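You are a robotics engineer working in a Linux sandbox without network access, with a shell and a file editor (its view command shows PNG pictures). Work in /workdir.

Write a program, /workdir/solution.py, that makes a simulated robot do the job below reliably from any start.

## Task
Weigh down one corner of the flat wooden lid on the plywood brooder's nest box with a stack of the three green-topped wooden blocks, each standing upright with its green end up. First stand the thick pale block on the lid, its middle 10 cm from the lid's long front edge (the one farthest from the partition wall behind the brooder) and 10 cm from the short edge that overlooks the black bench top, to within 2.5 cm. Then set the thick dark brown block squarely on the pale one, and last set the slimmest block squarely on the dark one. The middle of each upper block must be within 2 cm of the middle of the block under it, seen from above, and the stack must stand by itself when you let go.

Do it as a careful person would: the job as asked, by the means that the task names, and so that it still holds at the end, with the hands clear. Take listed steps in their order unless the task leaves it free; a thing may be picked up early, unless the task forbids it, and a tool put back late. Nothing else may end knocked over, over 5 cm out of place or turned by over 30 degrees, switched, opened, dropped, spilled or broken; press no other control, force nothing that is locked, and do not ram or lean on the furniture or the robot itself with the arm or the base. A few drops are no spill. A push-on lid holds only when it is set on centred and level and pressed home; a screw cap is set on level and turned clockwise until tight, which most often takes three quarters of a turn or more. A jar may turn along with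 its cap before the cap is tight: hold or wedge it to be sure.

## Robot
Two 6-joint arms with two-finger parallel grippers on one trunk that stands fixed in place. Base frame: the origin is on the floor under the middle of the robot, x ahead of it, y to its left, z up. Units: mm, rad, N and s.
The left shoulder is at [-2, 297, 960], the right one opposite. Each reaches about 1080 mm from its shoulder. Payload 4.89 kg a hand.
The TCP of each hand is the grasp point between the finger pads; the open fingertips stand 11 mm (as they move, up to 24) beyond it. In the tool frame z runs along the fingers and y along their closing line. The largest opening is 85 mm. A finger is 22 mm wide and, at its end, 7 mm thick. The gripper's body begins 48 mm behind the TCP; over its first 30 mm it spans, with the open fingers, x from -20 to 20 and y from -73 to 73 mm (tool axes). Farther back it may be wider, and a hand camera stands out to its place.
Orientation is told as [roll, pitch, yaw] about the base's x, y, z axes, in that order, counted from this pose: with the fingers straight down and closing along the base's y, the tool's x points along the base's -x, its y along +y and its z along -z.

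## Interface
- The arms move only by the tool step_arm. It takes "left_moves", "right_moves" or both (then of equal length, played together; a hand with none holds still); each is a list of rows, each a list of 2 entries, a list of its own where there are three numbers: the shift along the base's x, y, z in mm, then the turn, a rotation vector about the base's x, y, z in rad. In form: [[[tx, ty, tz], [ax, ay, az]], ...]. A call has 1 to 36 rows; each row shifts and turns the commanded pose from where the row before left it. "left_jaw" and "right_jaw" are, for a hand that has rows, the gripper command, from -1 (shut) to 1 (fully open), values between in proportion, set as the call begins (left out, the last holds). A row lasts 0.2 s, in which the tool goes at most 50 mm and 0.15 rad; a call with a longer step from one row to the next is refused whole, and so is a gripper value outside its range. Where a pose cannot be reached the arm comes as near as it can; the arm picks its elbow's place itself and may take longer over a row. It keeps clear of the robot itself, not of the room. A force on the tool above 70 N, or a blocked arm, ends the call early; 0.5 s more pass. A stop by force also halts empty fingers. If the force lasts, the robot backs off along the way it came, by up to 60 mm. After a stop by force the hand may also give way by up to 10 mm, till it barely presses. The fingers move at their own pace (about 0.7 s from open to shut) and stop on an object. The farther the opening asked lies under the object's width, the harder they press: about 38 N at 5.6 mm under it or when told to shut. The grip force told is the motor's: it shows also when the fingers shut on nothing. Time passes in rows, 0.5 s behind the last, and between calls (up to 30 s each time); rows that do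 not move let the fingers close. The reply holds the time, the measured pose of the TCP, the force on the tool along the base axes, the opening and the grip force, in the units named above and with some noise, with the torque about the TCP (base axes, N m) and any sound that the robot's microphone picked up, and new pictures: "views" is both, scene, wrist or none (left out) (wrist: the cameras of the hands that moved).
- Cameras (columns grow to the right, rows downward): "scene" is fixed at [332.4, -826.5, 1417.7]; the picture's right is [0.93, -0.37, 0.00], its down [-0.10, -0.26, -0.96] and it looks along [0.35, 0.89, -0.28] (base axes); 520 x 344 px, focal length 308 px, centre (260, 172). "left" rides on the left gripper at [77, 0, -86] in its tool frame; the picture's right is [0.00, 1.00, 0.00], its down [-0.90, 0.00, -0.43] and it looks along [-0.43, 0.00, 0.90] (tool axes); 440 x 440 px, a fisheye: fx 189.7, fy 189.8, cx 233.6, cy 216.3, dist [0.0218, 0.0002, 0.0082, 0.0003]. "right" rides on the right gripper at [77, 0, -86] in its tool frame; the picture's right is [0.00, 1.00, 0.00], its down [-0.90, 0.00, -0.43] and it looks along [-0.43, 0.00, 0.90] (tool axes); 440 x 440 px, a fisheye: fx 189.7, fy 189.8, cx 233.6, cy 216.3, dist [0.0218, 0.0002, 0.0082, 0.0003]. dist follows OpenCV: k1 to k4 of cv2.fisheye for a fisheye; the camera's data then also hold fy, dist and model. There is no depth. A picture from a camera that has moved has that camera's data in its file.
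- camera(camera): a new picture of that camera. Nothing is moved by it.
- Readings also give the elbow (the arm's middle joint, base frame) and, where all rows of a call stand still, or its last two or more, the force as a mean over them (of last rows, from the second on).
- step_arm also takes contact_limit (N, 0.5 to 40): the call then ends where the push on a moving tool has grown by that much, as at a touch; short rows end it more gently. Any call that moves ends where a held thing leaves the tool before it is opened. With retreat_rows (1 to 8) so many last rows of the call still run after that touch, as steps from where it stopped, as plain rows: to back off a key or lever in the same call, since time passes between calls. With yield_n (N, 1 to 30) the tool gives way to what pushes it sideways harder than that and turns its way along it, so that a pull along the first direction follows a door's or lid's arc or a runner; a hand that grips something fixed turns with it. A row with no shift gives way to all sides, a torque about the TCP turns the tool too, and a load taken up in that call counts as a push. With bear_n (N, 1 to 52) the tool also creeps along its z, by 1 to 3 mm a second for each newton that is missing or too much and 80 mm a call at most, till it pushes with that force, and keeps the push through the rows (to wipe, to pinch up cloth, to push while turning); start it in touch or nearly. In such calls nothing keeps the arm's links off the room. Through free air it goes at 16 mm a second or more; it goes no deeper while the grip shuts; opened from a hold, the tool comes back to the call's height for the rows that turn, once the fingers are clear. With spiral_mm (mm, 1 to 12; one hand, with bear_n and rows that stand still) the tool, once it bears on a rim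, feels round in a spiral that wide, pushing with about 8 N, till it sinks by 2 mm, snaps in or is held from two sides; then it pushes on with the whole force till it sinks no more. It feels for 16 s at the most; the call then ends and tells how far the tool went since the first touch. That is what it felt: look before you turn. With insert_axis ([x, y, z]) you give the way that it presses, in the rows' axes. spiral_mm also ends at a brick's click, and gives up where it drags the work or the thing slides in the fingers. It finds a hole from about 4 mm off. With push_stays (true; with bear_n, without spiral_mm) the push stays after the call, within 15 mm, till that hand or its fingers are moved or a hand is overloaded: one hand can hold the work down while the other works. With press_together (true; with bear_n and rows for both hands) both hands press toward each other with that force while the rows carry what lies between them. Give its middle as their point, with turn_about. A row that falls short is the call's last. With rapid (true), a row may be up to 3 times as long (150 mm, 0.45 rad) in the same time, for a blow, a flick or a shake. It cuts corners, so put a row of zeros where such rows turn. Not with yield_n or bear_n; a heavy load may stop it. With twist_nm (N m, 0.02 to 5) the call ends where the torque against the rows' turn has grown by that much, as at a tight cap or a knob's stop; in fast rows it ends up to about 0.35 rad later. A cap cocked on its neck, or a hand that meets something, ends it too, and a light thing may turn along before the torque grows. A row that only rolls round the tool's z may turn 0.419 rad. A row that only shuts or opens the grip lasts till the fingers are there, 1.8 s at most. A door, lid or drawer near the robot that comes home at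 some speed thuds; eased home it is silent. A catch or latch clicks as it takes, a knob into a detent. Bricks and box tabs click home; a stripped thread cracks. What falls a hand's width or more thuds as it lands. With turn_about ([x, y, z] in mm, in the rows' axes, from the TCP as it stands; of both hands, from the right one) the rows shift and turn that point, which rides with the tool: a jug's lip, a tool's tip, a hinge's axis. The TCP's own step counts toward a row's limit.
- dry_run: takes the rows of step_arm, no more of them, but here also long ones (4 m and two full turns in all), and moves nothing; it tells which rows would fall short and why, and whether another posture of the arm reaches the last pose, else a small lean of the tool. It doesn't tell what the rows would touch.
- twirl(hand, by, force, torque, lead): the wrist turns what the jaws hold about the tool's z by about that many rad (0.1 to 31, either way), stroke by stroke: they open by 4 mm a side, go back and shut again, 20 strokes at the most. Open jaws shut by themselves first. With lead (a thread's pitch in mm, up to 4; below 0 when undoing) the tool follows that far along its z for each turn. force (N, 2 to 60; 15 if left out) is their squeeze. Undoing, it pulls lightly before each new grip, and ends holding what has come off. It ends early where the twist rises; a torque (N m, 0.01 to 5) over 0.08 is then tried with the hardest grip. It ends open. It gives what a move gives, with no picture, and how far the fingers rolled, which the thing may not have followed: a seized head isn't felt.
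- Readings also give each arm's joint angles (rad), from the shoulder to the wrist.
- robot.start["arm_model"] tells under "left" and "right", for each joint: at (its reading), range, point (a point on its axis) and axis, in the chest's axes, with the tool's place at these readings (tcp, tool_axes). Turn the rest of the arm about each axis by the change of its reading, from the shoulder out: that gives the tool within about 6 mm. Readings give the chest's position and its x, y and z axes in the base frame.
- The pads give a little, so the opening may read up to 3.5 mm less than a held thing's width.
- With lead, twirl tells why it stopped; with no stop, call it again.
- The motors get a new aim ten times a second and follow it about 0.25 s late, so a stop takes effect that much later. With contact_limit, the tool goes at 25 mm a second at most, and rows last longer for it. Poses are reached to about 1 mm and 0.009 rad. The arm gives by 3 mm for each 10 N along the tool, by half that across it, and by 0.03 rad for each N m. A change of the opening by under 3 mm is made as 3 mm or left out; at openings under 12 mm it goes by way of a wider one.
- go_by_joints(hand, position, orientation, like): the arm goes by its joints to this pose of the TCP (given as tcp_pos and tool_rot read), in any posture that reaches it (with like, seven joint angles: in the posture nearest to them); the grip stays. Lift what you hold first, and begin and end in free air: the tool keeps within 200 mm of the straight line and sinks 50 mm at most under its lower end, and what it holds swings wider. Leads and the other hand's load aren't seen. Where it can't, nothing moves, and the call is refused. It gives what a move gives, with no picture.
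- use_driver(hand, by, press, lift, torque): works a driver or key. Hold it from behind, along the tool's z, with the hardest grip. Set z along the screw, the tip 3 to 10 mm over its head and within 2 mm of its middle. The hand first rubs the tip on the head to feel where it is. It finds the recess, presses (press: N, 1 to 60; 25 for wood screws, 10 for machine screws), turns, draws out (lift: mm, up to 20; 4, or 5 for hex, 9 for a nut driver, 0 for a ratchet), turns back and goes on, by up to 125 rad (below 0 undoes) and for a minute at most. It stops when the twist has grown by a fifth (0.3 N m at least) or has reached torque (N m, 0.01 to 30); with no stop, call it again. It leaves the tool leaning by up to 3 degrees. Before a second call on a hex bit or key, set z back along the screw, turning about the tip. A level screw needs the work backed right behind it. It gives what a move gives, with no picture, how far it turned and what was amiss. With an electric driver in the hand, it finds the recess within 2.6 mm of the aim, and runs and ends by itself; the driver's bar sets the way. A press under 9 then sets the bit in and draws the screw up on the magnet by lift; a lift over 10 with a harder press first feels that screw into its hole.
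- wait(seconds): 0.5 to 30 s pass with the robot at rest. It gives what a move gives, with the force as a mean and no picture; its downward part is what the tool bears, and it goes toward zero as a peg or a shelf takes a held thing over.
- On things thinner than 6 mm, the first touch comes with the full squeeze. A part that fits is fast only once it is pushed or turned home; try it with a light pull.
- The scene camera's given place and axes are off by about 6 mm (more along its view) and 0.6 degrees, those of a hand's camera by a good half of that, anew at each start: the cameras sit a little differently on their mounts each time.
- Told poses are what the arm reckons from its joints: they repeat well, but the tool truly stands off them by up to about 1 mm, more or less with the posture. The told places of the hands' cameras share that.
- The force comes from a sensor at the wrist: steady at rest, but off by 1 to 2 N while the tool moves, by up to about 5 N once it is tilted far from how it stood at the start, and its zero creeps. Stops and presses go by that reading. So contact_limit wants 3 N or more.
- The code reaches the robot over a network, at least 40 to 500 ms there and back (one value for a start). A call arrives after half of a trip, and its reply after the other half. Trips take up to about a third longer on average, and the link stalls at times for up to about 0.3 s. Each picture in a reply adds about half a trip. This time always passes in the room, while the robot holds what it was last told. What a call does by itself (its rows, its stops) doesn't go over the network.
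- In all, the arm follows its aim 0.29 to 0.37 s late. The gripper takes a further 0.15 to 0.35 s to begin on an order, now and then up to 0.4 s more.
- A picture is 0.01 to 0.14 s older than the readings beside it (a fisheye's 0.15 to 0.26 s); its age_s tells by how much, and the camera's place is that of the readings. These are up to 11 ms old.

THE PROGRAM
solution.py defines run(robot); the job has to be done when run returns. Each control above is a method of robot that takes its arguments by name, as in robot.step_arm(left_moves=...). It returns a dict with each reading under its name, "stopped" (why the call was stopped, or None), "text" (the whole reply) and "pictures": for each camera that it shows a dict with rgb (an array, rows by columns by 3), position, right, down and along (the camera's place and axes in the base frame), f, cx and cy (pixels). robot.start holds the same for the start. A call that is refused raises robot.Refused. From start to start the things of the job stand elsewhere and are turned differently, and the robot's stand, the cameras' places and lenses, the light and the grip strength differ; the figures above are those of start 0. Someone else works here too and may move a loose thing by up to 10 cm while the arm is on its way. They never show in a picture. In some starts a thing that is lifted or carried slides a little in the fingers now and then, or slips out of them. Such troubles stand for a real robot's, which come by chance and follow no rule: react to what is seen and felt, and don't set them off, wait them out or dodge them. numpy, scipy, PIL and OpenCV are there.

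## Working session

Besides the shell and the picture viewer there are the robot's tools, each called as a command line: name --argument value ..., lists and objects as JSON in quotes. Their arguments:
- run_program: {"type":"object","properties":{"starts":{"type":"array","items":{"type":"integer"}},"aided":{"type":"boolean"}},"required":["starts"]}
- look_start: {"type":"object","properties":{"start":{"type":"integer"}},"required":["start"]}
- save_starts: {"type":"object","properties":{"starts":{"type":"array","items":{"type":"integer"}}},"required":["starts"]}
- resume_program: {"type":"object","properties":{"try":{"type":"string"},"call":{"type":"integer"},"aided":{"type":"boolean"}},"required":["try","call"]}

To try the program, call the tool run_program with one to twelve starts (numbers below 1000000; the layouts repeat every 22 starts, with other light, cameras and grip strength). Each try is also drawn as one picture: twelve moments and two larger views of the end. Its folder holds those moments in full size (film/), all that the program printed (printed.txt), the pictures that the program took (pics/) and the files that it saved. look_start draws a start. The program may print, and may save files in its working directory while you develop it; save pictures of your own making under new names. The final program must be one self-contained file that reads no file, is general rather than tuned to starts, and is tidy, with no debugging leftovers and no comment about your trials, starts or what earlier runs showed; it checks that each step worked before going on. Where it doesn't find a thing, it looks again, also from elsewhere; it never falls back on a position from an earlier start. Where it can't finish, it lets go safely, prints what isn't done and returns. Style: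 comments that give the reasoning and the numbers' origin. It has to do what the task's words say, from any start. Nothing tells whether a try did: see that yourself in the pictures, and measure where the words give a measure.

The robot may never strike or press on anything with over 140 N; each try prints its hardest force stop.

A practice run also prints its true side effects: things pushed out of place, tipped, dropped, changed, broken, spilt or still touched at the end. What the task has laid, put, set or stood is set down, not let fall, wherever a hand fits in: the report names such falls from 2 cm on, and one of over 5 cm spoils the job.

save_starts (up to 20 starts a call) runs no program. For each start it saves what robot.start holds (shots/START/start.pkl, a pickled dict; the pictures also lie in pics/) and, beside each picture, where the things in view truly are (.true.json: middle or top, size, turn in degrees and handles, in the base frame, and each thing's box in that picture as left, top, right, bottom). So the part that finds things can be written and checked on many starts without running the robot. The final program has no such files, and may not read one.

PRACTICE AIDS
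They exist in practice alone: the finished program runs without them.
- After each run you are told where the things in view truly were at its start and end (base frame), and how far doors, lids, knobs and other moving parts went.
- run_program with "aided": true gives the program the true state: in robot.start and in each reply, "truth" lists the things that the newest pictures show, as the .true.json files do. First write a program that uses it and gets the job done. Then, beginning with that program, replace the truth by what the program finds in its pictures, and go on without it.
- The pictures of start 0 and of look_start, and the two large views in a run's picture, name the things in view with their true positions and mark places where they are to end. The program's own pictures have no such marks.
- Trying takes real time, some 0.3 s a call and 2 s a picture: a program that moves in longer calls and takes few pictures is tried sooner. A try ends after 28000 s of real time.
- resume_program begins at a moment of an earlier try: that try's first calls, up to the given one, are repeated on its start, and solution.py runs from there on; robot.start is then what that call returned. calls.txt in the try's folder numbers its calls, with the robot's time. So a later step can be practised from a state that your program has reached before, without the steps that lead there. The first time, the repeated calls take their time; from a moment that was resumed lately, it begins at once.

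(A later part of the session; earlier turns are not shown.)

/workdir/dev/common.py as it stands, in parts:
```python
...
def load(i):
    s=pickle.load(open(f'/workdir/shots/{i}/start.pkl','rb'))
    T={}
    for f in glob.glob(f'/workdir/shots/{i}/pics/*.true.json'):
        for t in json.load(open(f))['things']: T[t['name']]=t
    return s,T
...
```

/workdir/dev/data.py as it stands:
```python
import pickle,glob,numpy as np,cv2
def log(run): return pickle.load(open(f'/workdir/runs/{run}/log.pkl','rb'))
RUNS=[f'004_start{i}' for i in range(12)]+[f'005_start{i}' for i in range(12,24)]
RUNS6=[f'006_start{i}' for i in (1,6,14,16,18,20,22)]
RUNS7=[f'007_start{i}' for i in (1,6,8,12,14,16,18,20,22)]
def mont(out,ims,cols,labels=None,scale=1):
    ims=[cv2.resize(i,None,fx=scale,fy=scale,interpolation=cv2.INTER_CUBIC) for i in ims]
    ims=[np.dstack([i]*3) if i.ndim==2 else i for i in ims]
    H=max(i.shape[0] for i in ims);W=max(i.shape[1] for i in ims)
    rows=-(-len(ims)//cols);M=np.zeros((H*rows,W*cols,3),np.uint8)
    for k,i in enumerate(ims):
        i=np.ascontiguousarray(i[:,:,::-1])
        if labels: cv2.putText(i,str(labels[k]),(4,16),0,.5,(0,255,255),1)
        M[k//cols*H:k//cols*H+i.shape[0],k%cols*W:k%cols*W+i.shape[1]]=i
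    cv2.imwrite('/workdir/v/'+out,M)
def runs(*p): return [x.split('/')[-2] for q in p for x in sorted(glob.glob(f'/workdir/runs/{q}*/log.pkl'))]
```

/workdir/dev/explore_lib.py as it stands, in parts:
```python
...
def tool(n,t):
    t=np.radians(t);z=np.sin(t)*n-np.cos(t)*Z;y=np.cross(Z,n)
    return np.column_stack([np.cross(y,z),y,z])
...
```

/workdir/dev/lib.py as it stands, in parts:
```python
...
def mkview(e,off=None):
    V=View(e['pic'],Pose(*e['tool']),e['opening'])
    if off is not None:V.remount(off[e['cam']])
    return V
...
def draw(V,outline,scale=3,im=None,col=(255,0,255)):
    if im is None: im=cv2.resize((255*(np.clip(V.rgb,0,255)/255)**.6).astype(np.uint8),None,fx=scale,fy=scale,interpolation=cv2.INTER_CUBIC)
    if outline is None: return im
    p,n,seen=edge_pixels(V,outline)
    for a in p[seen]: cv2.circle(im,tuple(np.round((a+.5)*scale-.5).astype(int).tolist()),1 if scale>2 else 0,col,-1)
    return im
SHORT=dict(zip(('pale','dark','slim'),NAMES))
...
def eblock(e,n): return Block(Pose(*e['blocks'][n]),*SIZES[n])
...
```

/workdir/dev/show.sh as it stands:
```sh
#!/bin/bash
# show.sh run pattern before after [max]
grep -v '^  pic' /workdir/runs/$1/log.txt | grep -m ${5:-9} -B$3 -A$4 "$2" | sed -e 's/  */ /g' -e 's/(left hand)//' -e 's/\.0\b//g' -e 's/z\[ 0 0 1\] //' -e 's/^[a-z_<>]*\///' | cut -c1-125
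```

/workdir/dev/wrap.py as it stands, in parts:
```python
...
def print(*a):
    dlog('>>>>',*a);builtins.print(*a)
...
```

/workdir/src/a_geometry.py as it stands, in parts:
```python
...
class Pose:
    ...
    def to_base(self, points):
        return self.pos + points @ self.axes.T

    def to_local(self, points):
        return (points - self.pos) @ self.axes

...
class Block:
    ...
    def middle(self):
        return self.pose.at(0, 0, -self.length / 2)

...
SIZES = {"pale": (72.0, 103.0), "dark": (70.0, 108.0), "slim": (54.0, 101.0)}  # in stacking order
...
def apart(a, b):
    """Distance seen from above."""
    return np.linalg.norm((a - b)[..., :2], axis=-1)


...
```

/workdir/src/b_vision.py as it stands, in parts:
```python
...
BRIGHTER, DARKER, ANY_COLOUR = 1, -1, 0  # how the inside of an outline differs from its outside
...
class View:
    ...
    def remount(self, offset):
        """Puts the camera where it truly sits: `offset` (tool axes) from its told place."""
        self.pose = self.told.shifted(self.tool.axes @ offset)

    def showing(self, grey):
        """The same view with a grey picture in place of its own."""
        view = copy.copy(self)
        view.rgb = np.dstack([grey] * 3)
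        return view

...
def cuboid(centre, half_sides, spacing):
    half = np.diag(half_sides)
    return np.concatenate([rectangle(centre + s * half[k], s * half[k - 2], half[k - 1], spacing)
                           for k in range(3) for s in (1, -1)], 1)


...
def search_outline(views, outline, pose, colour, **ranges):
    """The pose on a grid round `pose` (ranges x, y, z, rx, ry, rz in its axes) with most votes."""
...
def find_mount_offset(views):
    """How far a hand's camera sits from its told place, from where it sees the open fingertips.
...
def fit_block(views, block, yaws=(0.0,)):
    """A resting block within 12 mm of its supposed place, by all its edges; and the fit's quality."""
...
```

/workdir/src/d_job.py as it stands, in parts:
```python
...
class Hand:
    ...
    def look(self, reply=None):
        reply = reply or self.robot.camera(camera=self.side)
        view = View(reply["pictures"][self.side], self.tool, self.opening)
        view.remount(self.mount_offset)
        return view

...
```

```bash
cd /workdir && for s in 0 3 4 7 9; do grep -B1 'still False' runs/019_start$s/log.txt | grep -v '^--' | paste - - | sed -e "s/^/$s/" -e 's/[ \t][ \t]*/ /g' -e 's/\.0\b//g' | cut -c1-160; done; grep -h '  mount' runs/019*/log.txt | paste - -
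```

```text
0 pic 20 take still False 0.9 [ 1.8 5.7 -5.9] pale [ 139 276.9 -292.8] z[-0.1 1 0] err [ 0.3 5.2 -7.4] dyaw -0 tilt 90/90
0 pic 25 take still False 0.85 [ 1.9 6.3 -6.5] pale [ 139 277.2 -293] z[-0.1 1 0] err [ 0.2 5.5 -7.6] dyaw -0 tilt 90/90
0 pic 26 take still False 0.78 [ 2.2 6.2 -6.1] pale [ 139.2 277.1 -292.6] z[-0.1 1 0] err [ 0.4 5.4 -7.2] dyaw -0 tilt 90/90
0 pic 31 take still False 0.93 [ 2 5.8 -6] pale [ 139.1 276.8 -293] z[-0.1 1 0] err [ 0.3 5.2 -7.6] dyaw 0 tilt 90/90
0 pic 32 take still False 0.75 [ 2.1 6.2 -5.9] pale [ 139.3 277.3 -292.9] z[-0.1 1 0] err [ 0.5 5.6 -7.5] dyaw 0 tilt 90/90
0 pic 104 take still False 0.66 [ 4.9 6.4 -6.1] slim [ 168.1 184.5 -301.5] z[-0.8 -0.7 0] err [ 3.5 5.3 -7.2] dyaw -17.4 tilt 90/90
3 pic 90 take still False 0.6 [-0.1 6.9 -5.4] slim [ 130.3 321.7 -294.4] z[ 0.1 -1 0] err [-0.7 -2.6 -9.7] dyaw 5.5 tilt 90/83
3 pic 94 take still False 0.75 [-1 10.2 -4.9] slim [ 130.1 322.2 -291.8] z[ 0.1 -1 0] err [-0.9 -2.1 -7.1] dyaw 4.2 tilt 90/83
3 pic 95 take still False 0.64 [-1 10.2 -0.9] slim [ 130 322.2 -287.8] z[ 0.1 -1 0] err [-1 -2.1 -3.1] dyaw 4.2 tilt 90/83
3 pic 99 take still False 0.75 [-0.7 7.7 -4.8] slim [ 130.3 321.8 -293.8] z[ 0.1 -1 0] err [-0.7 -2.5 -9] dyaw 4.5 tilt 90/83
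3 pic 100 take still False 0.57 [-2.3 7.8 -1.1] slim [ 128.6 321.9 -290] z[ 0.1 -1 0] err [-2.4 -2.4 -5.3] dyaw 6.2 tilt 90/83
4 pic 67 take still False 0.95 [-4.4 -8.5 5.9] dark [ 271.9 255.1 -283.7] z[ 0.7 0.7 0] err [-1.5 -2.9 2.3] dyaw -14.2 tilt 90/90
7 pic 19 take still False 0.79 [-5.2 3.7 0.2] pale [ 193.9 251.9 -285.4] z[ 0.9 -0.4 0] err [-6.4 1.4 0.1] dyaw 0.3 tilt 90/90
7 pic 85 take still False 0.88 [ 0.5 8.8 -2.1] slim [ 137.7 321.2 -293.7] z[-0.9 0.3 0] err [-0.5 -0.1 -0.2] dyaw 0.8 tilt 90/90
7 pic 89 take still False 0.87 [-0.3 11.8 -2.8] slim [ 136.8 321.6 -294.5] z[-0.9 0.3 0] err [-1.4 0.4 -0.9] dyaw 1.2 tilt 90/90
7 pic 90 take still False 0.91 [ 0.6 11.3 -1.4] slim [ 137.8 321.1 -293.1] z[-0.9 0.4 0] err [-0.4 -0.2 0.4] dyaw 0.6 tilt 90/90
9 pic 49 take still False 0.4 [-0.5 3 5.4] dark [ 214.1 334.1 -277.2] z[ 0.1 1 0] err [ 0.3 6.9 1.1] dyaw -3.6 tilt 90/83
9 pic 59 take still False 0.49 [-1.2 -3.4 2.7] dark [ 213.8 327 -278] z[ 0.1 1 0] err [ 0 -0.2 0.3] dyaw -0.4 tilt 90/83
9 pic 66 take still False 0.39 [-1.4 6.1 4.6] dark [ 214.1 335.3 -276.3] z[ 0.1 1 0] err [ 0.3 8.2 2] dyaw -3.7 tilt 90/83
  mount 0.6 [-1.6 -3.9 -6.9]	  mount 0.39 [ 0.0  0.0  0.0]
  mount 0.58 [ 3.3 -1.7 -5.1]	  mount 0.58 [ 3.1 -1.2  4.8]
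  mount 0.54 [-0.5 -0.3  2.4]	  mount 0.45 [ 9.5 -0.2 -6.0]
  mount 0.57 [ 3.4  1.7 -1.2]	  mount 0.43 [-3.9  0.5  0.7]
  mount 0.53 [-4.5  0.3  1.0]	  mount 0.49 [-1.0  0.4  5.3]
  mount 0.58 [-0.1  4.6  0.7]	  mount 0.53 [ 0.1 -0.3 -0.1]
```

```bash
cd /workdir && dev/show.sh 019_start9 'plan_pull' 5 11 1; dev/show.sh 019_start0 'plan_pull' 1 11 1 | tail -9
```

```text
move/step l 202.8 [214 215 -96] F [-0.4, 1.5, -0.9] o 85.1 
 locate 0.4 q0.42 None
move/step l 206.2 [ 216 322 149] F [0, 1.1, -0.7] o 85.1 
move/step l 208.8 [216 322 -80] F [0.4, 0.6, -0.1] o 85.1 
 locate 1.5 q0.51 None
 plan_pull 0.6 ('left', array([ 223.8, 349.3, -242.2]), array([-0.1, 0.7, -0.7]), array([-23.2, -71.3, 0]))
set_jaws/step l 213.1 [217 322 -80] F [0, 1, -0.6] o 0 
move/step l 215.1 [ 225 340 -158] F [0.5, 1.1, 0.1] o 0 
feel/step l 217.7 [ 225 340 -199] F [0.3, 0.7, 0.2] o 0 
feel/step l 221.3 [ 225 340 -216] row 15 : the force on the tool changed by as muc F [0.2, 0.7, 1.1] o 0 
pull/stroke l 228.3 [ 200 268 -198] F [0.1, 0.8, -1.3] o 0 
move/step l 230.1 [ 201 269 -158] F [0.4, 0.7, -1.2] o 0 
set_jaws/step l 232.1 [ 201 269 -157] F [-0.6, 0.3, -0.4] o 84.8 
move/step l 234 [190 189 -96] F [0.3, 2, -1.2] o 84.8 
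 locate 0.6 q0.28 None
move/step l 237 [199 215 -81] F [-0.1, 0.4, -1.1] o 84.8 
 locate 1.5 q0.35 None
set_jaws/step r 101.5 [ 599 201 160] F [-0.3, 0.9, -0.5] o 0 
move/step r 106.3 [ 83 306 -165] F [-2.3, 0.9, 1.5] o 0 
feel/step r 109 [ 84 306 -206] F [-2.5, 1.3, 0.7] o 0 
feel/step r 113 [ 84 307 -224] row 16 (right hand): the force on the tool changed by as mu F [-1.8, 1.4, 2] o 0 
pull/stroke r 120.1 [ 143 259 -206] F [-2.3, 1.3, 0.3] o 0 
move/step r 122.3 [ 142 259 -164] F [-2.2, 1.1, 0.6] o 0 
set_jaws/step r 124.4 [ 142 259 -164] F [-2, 1, 0.8] o 85.2 
move/step r 129 [ 598 200 159] F [-0.4, 0.8, -0.6] o 85.2 
move/step l 132.8 [ 138 197 150] F [-1.7, 2.6, 3.3] o 85.2 
```

```bash
cd /workdir/dev && export OMP_NUM_THREADS=1 OPENBLAS_NUM_THREADS=1 && echo "left / right mount qualities"; grep -h '  mount' ../runs/0{08,09,10,11}*/log.txt | awk '{print $2}' | paste - - | sort -k2 -n | tr '\n\t' ' /'; echo; cat > t23.py <<'E'
from lib import *
from common import load
ims=[];lab=[]
for r in ('019_start0','019_start3','019_start4'):
    L=log(r);s,_=load(int(r[9:]));R=types.SimpleNamespace(start=s);h=Hand(R,'right')
    es=[e for e in L if e['cam']=='right'];V=[h.look(s)]+[mkview(e) for e in es[:2]]
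    _f=fit_outline;got=[]
    def fit_outline(*a,**k): x=_f(*a,**k);got.append(x);return x
    find_mount_offset(V);a=-V[-1].tool.to_local(got[-1][0].pos),got[-1][1]
    W=V+[mkview(e) for e in es[2:] if e['opening']>84];find_mount_offset(W);b=-W[-1].tool.to_local(got[-1][0].pos),got[-1][1]
    fit_outline=_f;print(r,a[0],round(a[1],2),'| with',len(W),'views',b[0],round(b[1],2))
    ims.append((255*(np.max([v.rgb for v in V],0)/255)**.6).astype(np.uint8)[180:340,120:340]);lab.append(r)
mont('a.png',ims,3,lab,2)
E
python3 t23.py
```

```text
left / right mount qualities
0.53/0.31 0.54/0.32 0.57/0.34 0.58/0.34 0.58/0.34 0.58/0.36 0.58/0.39 0.58/0.39 0.57/0.42 0.57/0.43 0.57/0.46 0.54/0.49 0.59/0.49 0.57/0.5 0.6/0.5 0.57/0.51 0.57/0.51 0.53/0.52 0.55/0.53 0.56/0.53 0.58/0.53 0.58/0.53 0.58/0.53 0.56/0.54 0.56/0.54 0.58/0.54 0.55/0.55 0.55/0.55 0.58/0.55 0.49/0.56 0.55/0.56 0.53/0.57 0.53/0.58 0.56/0.58 Traceback (most recent call last):
  File "/workdir/dev/t23.py", line 9, in <module>
    find_mount_offset(V);a=-V[-1].tool.to_local(got[-1][0].pos),got[-1][1]
                                                ~~~^^^^
IndexError: list index out of range
```

View /workdir/v/a.png

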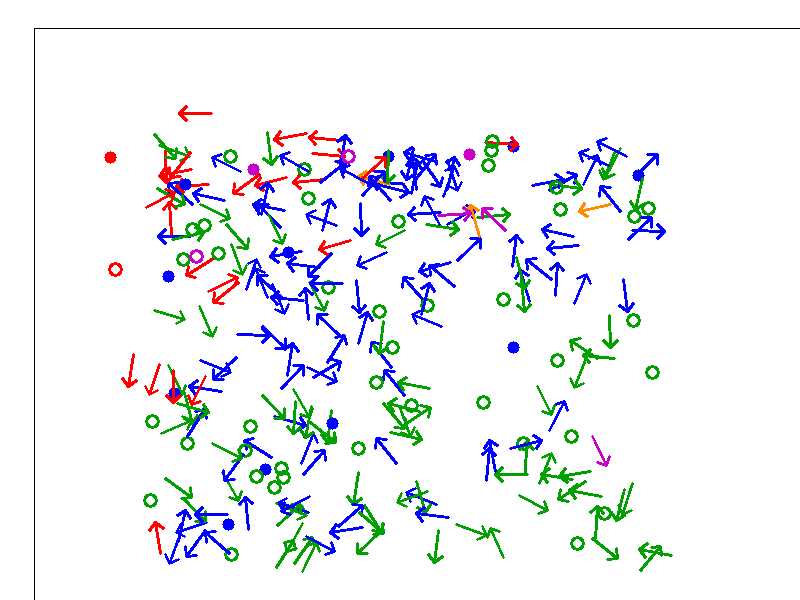

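```bash
cd /workdir/dev && export OMP_NUM_THREADS=1 OPENBLAS_NUM_THREADS=1 && cat > t23.py <<'E'
import lib
from lib import *
from common import load
ims=[];lab=[];_f=lib.fit_outline;got=[]
def spy(*a,**k): x=_f(*a,**k);got.append(x);return x
lib.fit_outline=spy
def mo(V):
    find_mount_offset(V);return -V[-1].tool.to_local(got[-1][0].pos),round(got[-1][1],2)
for r in runs('009','010','019'):
    L=log(r);s,_=load(int(r[9:]));h=Hand(types.SimpleNamespace(start=s),'right')
    es=[e for e in L if e['cam']=='right'];V=[h.look(s)]+[mkview(e) for e in es[:2]]
    W=V+[mkview(e) for e in es[2:] if e['opening']>84];a=mo(V)
    if a[1]<.46:
        print(r,*a,*(('| with',len(W),'views',*mo(W)) if len(W)>3 else ()))
        if r[9:] not in [l[9:] for l in lab]:
            ims.append((255*(np.max([v.rgb for v in V],0)/255)**.6).astype(np.uint8)[200:340,120:340]);lab.append(r)
mont('a.png',ims[:6],3,lab,2)
E
python3 t23.py
```

```text
009_start14 [ 9.6  2.0 -0.9] 0.34
009_start25 [ 0.6  0.7  4.6] 0.31 | with 4 views [ 0.3  0.9  4.8] 0.35
009_start5 [  4.2   2.1 -11.6] 0.34
010_start0 [ 9.3  1.4 -9.2] 0.39
010_start3 [12.0  1.8 -2.5] 0.34
019_start0 [ 9.2  1.4 -9.1] 0.39 | with 16 views [ 9.9  1.2 -8.5] 0.37
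019_start3 [ 9.5 -0.2 -6.0] 0.45 | with 12 views [12.6  2.1 -2.7] 0.35
019_start4 [-3.9  0.5  0.7] 0.43 | with 10 views [-5.6  1.0  4.0] 0.47
```

View /workdir/v/a.png

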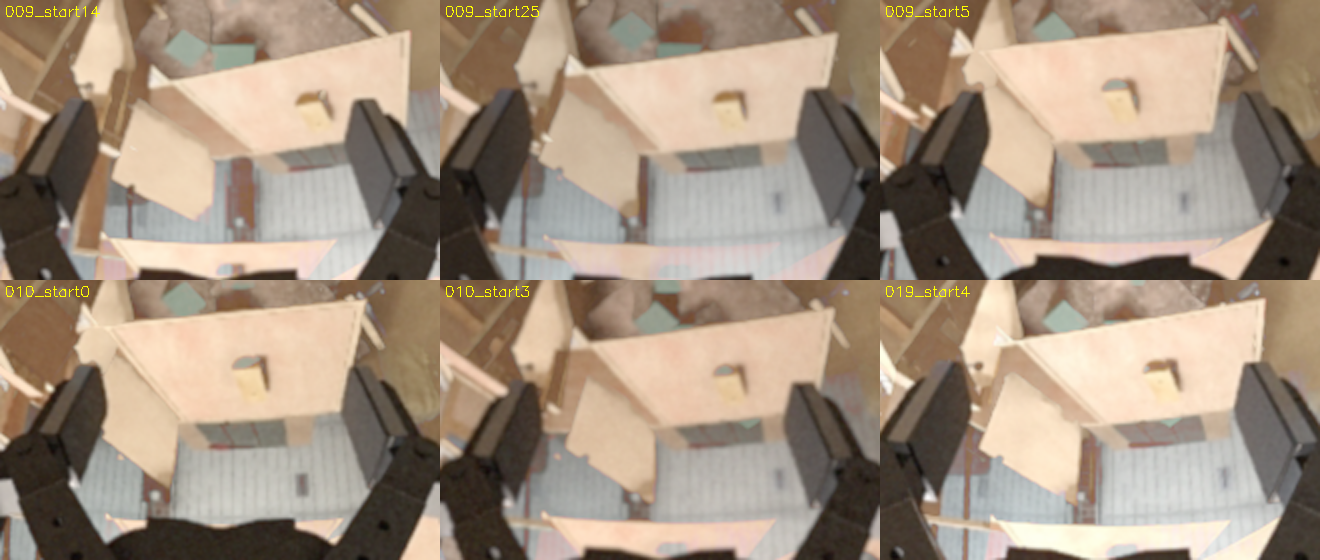

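```bash
cd /workdir/dev && export OMP_NUM_THREADS=1 OPENBLAS_NUM_THREADS=1 && cat > t24.py <<'E'
from lib import *
from common import load
ims=[]
tips = np.concatenate([cuboid((0, y, -8), (10.5, 3, 18), 2) for y in (46, -46)], 1);tips = tips[:, tips[0, :, 2] > -10]
for r,offs in (('019_start0',[(0,0,0),(9.2,1.4,-9.1)]),('019_start3',[(0,0,0),(9.5,-.2,-6),(12.6,2.1,-2.7)]),('019_start4',[(0,0,0),(-3.9,.5,.7),(-5.6,1,4)])):
    L=log(r);lid=Pose(*L[-1]['lid'])
    for off in offs:
        E=[];q=[]
        for e in L:
            if e['cam']=='right' and e['tag']=='take':
                n=min(SIZES,key=lambda n:apart(eblock(e,n).middle,e['tool'][0])+abs(eblock(e,n).middle[2]-e['tool'][0][2])+100*eblock(e,n).upright);t=e['truth'][SHORT[n]]
                if t['tilt']!=90: continue
                V=mkview(e);V.remount(np.array(off));b,qq=fit_block([V],eblock(e,n));E.append((b.middle-t['centre'])@e['tool'][1]);q.append(qq)
        print(r,off,len(E),'err in tool axes',np.median(E,0),'q',np.mean(q).round(2))
    e=[e for e in L if e['cam']=='right'];V=mkview(e[1]);V.rgb=np.max([mkview(x).rgb for x in e[:2]],0);V.opening=None;V.remount(np.array(offs[-1]))
    ims.append(draw(V,V.tool.to_base(tips),5)[1150:1550,600:1700])
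mont('a.png',ims[:2],1)
E
python3 t24.py
```

```text
019_start0 (0, 0, 0) 13 err in tool axes [-3.2 -0.9  8.3] q 0.78
019_start0 (9.2, 1.4, -9.1) 13 err in tool axes [ 5.9  0.7 -0.5] q 0.82
019_start3 (0, 0, 0) 4 err in tool axes [-4.7 -2.1  2.5] q 0.84
019_start3 (9.5, -0.2, -6) 4 err in tool axes [ 4.8 -2.3 -3.2] q 0.84
019_start3 (12.6, 2.1, -2.7) 4 err in tool axes [ 7.9  0.0 -0.1] q 0.84
019_start4 (0, 0, 0) 7 err in tool axes [ 6.6 -2.1 -4.3] q 0.8
019_start4 (-3.9, 0.5, 0.7) 7 err in tool axes [ 2.7 -1.9 -3.6] q 0.8
019_start4 (-5.6, 1, 4) 7 err in tool axes [ 1.0 -1.1 -0.2] q 0.81
```

View /workdir/v/a.png

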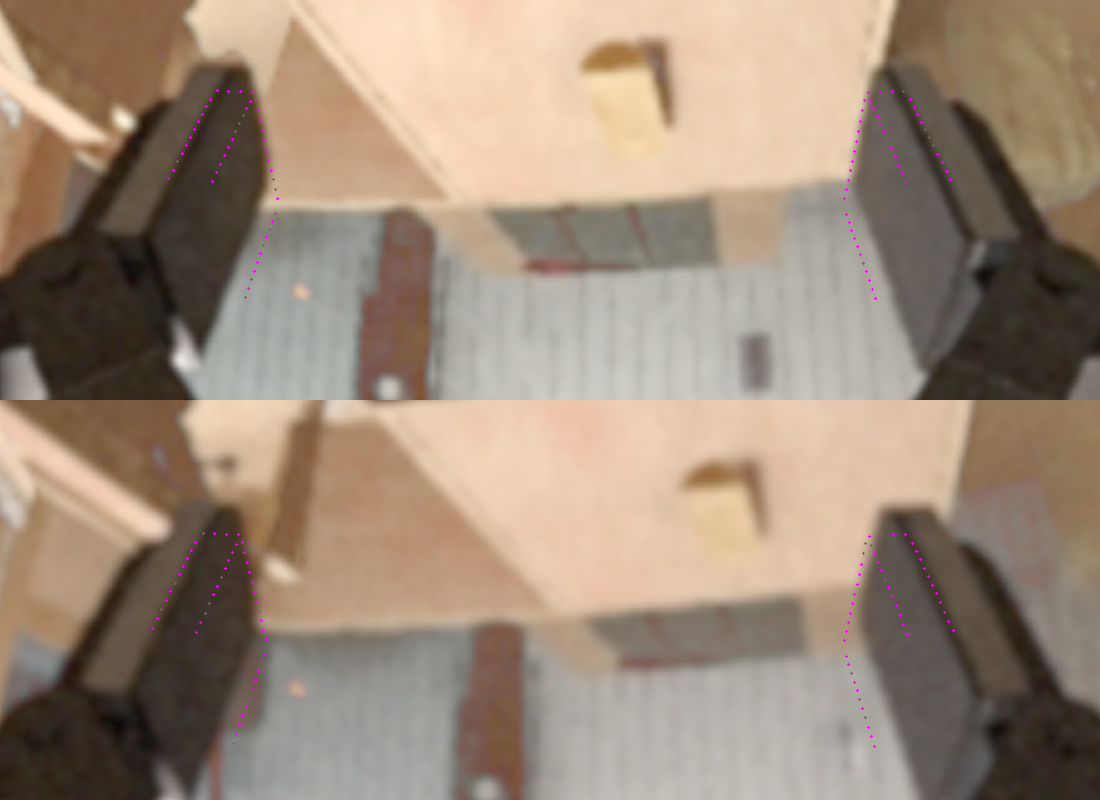

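```bash
cd /workdir/dev && export OMP_NUM_THREADS=1 OPENBLAS_NUM_THREADS=1 && cat > t25.py <<'E'
from lib import *
from common import load
import os
tips = np.concatenate([cuboid((0, y, -8), (10.5, 3, 18), 2) for y in (46, -46)], 1);tips = tips[:, tips[0, :, 2] > -10]
def mo(views,k):
    view = copy.copy(views[-1]);view.pose, view.opening = view.told, None
    view.rgb = np.max([v.rgb for v in views], 0);grey=view.rgb.mean(-1)
    sil=view.showing(cv2.GaussianBlur(np.maximum(grey,k*np.percentile(grey,90)),(0,0),1)) if k else view
    grid = np.arange(-14, 15, 2.0)
    tool = search_outline([sil], tips, view.tool, DARKER, x=grid, y=grid, z=grid)
    tool, q = fit_outline([view], tips, tool, DARKER, (5, 5, 5, 0, 0, 0))
    return -view.tool.to_local(tool.pos),round(q,2)
R={0:[],.25:[],.33:[]}
for r in runs('009','010','011','019'):
    L=log(r);n=int(r[9:])
    for c,m in (('left',3),('right',2)):
        V=[mkview(e) for e in [e for e in L if e['cam']==c][:m]]
        if n<40: s,_=load(n);V=[Hand(types.SimpleNamespace(start=s),c).look(s)]+V
        res={k:mo(V,k) for k in R}
        for k in R:R[k].append(res[k][1])
        if max(np.abs(res[k][0]-res[0][0]).max() for k in R)>.7 or min(x[1] for x in res.values())<.46: print(r,c[0],*[f'{a}{q}' for a,q in res.values()])
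for k in R: print(k,len(R[k]),np.sort(R[k])[:8]*100)
E
python3 t25.py
```

```text
009_start14 r [ 9.6  2.0 -0.9]0.34 [ 3.8  1.8 -0.9]0.49 [ 3.6  1.8 -1.1]0.5
009_start16 r [ 0.4 -0.6  1.4]0.51 [ 0.4 -0.6  1.4]0.51 [ 11.3  -8.2 -15.7]0.38
009_start20 r [-2.5  1.6 -0.9]0.53 [-3.9  2.0 -1.1]0.52 [-3.9  2.0 -1.1]0.52
009_start25 r [ 0.6  0.7  4.6]0.31 [-5.5  1.1  5.3]0.41 [-4.7  0.7  4.6]0.53
009_start5 r [  4.2   2.1 -11.6]0.34 [ 2.1 -0.8 -4.1]0.54 [ 2.0 -0.8 -4.1]0.5
010_start0 r [ 9.3  1.4 -9.2]0.39 [ 3.3  1.3 -8.9]0.5 [ 3.3  1.3 -8.9]0.5
010_start3 r [12.0  1.8 -2.5]0.34 [ 5.7  1.7 -2.4]0.49 [ 5.7  1.7 -2.4]0.49
010_start4 r [-6.1  1.7  3.9]0.46 [-6.1  1.7  4.0]0.44 [ 0.7 -1.7 -4.1]0.38
011_start40 r [-0.1 -0.5  1.8]0.39 [-3.4  0.8  4.4]0.5 [-3.6  0.8  4.5]0.53
011_start41 r [ 2.1  2.9 -5.3]0.4 [ 2.1  2.9 -5.3]0.4 [-1.4  1.2 -2.9]0.53
011_start44 r [ 0.2 -0.0 -4.1]0.36 [ 1.3 -0.6 -2.5]0.51 [ 1.3 -0.6 -2.5]0.51
011_start48 r [ 5.6  2.8 -3.5]0.4 [ 5.6  2.8 -3.5]0.4 [ 2.0  1.2 -0.3]0.55
011_start49 r [ 1.2  1.9  6.2]0.33 [-4.3  1.9  6.3]0.48 [-4.7  1.9  6.2]0.47
019_start0 r [ 9.2  1.4 -9.1]0.39 [ 3.4  1.3 -8.9]0.5 [ 3.4  1.3 -8.9]0.5
019_start3 r [ 9.5 -0.2 -6.0]0.45 [ 5.8  1.4 -2.4]0.48 [ 5.8  1.4 -2.4]0.48
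019_start4 r [-3.9  0.5  0.7]0.43 [-3.9  0.5  0.7]0.43 [-1.4 -2.3 -5.4]0.34
0 76 [ 31.0  33.0  34.0  34.0  34.0  36.0  39.0  39.0]
0.25 76 [ 40.0  40.0  41.0  43.0  44.0  48.0  48.0  49.0]
0.33 76 [ 34.0  38.0  38.0  47.0  48.0  49.0  49.0  49.0]
```

```bash
cd /workdir && ls && wc -l src/* && cat build.sh && cat src/a_geometry.py
```

```text
build.sh
dev
pics
runs
shots
solution.py
src
src_011
src_bak1
start0
v
  155 src/a_geometry.py
  402 src/b_vision.py
  342 src/c_plan.py
  412 src/d_job.py
 1311 total
#!/bin/bash
cd /workdir; cat src/[a-y]_*.py "$@" > solution.py; python3 -c "import solution"; wc -l solution.py
import contextlib
import copy
import functools
import itertools
from dataclasses import dataclass, replace

import cv2
import numpy as np
from scipy.optimize import least_squares
from scipy.spatial.distance import cdist
from scipy.spatial.transform import Rotation

# ------------------------------------------------------------------------------------------------
# Geometry (mm and rad; tilts of the hand in degrees)
# ------------------------------------------------------------------------------------------------

UP = np.array([0.0, 0.0, 1.0])
END_OVER_END = np.diag([-1.0, 1.0, -1.0])  # half a turn about y; also the tool's axes at zero angles


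def unit(v):
    return v / (np.linalg.norm(v, axis=-1, keepdims=True) + 1e-12)


def level(v):
    return unit(v * (1, 1, 0))


def heading(yaw):
    return np.array([np.cos(yaw), np.sin(yaw), 0.0])


def upright_axes(yaw):
    return np.column_stack([heading(yaw), heading(yaw + np.pi / 2), UP])


def lying_axes(yaw):
    """Axes of a block on its side whose green end points along the yaw."""
    return np.column_stack([UP, heading(yaw - np.pi / 2), heading(yaw)])


def tool_axes(ahead, tilt):
    """A hand raised by `tilt` from straight down toward `ahead`, its camera trailing below."""
    z = np.sin(np.radians(tilt)) * ahead - np.cos(np.radians(tilt)) * UP
    y = np.cross(UP, ahead)
    return np.column_stack([np.cross(y, z), y, z])


@dataclass(eq=False)
class Pose:
    pos: np.ndarray
    axes: np.ndarray  # its x, y and z axes as columns

    def at(self, *local):
        return self.to_base(np.array(local, float))

    def to_base(self, points):
        return self.pos + points @ self.axes.T

    def to_local(self, points):
        return (points - self.pos) @ self.axes

    def shifted(self, by):
        return Pose(self.pos + by, self.axes)

    def inverse(self):
        return Pose(-self.axes.T @ self.pos, self.axes.T)

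    def __matmul__(self, other):
        return Pose(self.to_base(other.pos), self.axes @ other.axes)


def turn_between(a, b):
    """The rotation vector, in base axes, that turns pose a into pose b."""
    return Rotation.from_matrix(b.axes @ a.axes.T).as_rotvec()


@dataclass(eq=False)
class Block:
    pose: Pose  # at the middle of the green end; z runs from the foot to that end
    width: float
    length: float

    @property
    def middle(self):
        return self.pose.at(0, 0, -self.length / 2)

    @property
    def underside(self):
        """The middle of the face on which it rests."""
        return self.middle - UP * (self.length if abs(self.pose.axes[2, 2]) > 0.7 else self.width) / 2

    @property
    def upright(self):
        return self.pose.axes[2, 2] > 0.9

    @property
    def box(self):
        half = self.width / 2
        return self.pose, (-half, -half, -self.length), (half, half, 0)

    def shifted(self, by):
        return replace(self, pose=self.pose.shifted(by))

    def turned(self, quarters):
        """The same block in the same place, told by its next side."""
        return replace(self, pose=self.pose @ Pose(np.zeros(3), upright_axes(quarters * np.pi / 2)))

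    def resized(self, width, length):
        """A block of another size on the same foot."""
        return Block(self.pose.shifted((length - self.length) * self.pose.axes[:, 2]), width, length)


# The brooder's build, in the lid's frame. The origin is the lid's corner that the task measures
# from; x runs off the lid's short edge out over the bench, y back toward the partition wall.
LID_SIZE = np.array([475.0, 397.0])
RIM = 17.0  # the lid lies flush inside the box's walls: their thickness and the gap
BENCH = -320.0  # the bench top lies the nest box's height under the lid
# Surfaces where a block can be: the corners of an area, and its level.
BENCH_TOP = ((RIM, -65.0), (540.0, 385.0)), BENCH
LID_TOP = ((-LID_SIZE[0], 0.0), (0.0, LID_SIZE[1])), 0.0
FURNITURE = [  # boxes to keep clear of, by their lowest and highest corners
    ((-495, -RIM, -400), (RIM, 850, 0)),  # nest box
    ((-305, 175, 0), (-125, 215, 27)),  # the lid's handle
    ((RIM, 376, -400), (545, 850, 5)),  # wire run behind the blocks
    ((80, 380, 0), (430, 420, 185)),  # its raised door
    ((-500, -65, -1000), (620, 850, BENCH)),  # bench, as far out as it may reach
    ((-10, -190, -1000), (255, 10, BENCH + 5)),  # the vice on its front
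]

GOAL = (-100.0, 100.0)  # the task's 10 cm from both edges
SIZES = {"pale": (72.0, 103.0), "dark": (70.0, 108.0), "slim": (54.0, 101.0)}  # in stacking order


def on_lid(lid, block):
    return block.middle[2] > lid.pos[2]


def within(area, local):
    return np.all((local[..., :2] > area[0]) & (local[..., :2] < area[1]), axis=-1)


def apart(a, b):
    """Distance seen from above."""
    return np.linalg.norm((a - b)[..., :2], axis=-1)


def box_distance(box, points):
    """Distance of the points from a box (pose, lowest corner, highest corner); inside, below 0."""
    pose, low, high = box
    local = pose.to_local(points)
    over = np.maximum(low - local, local - high)
    return np.linalg.norm(np.maximum(over, 0), axis=-1) + np.minimum(over.max(-1), 0)
```

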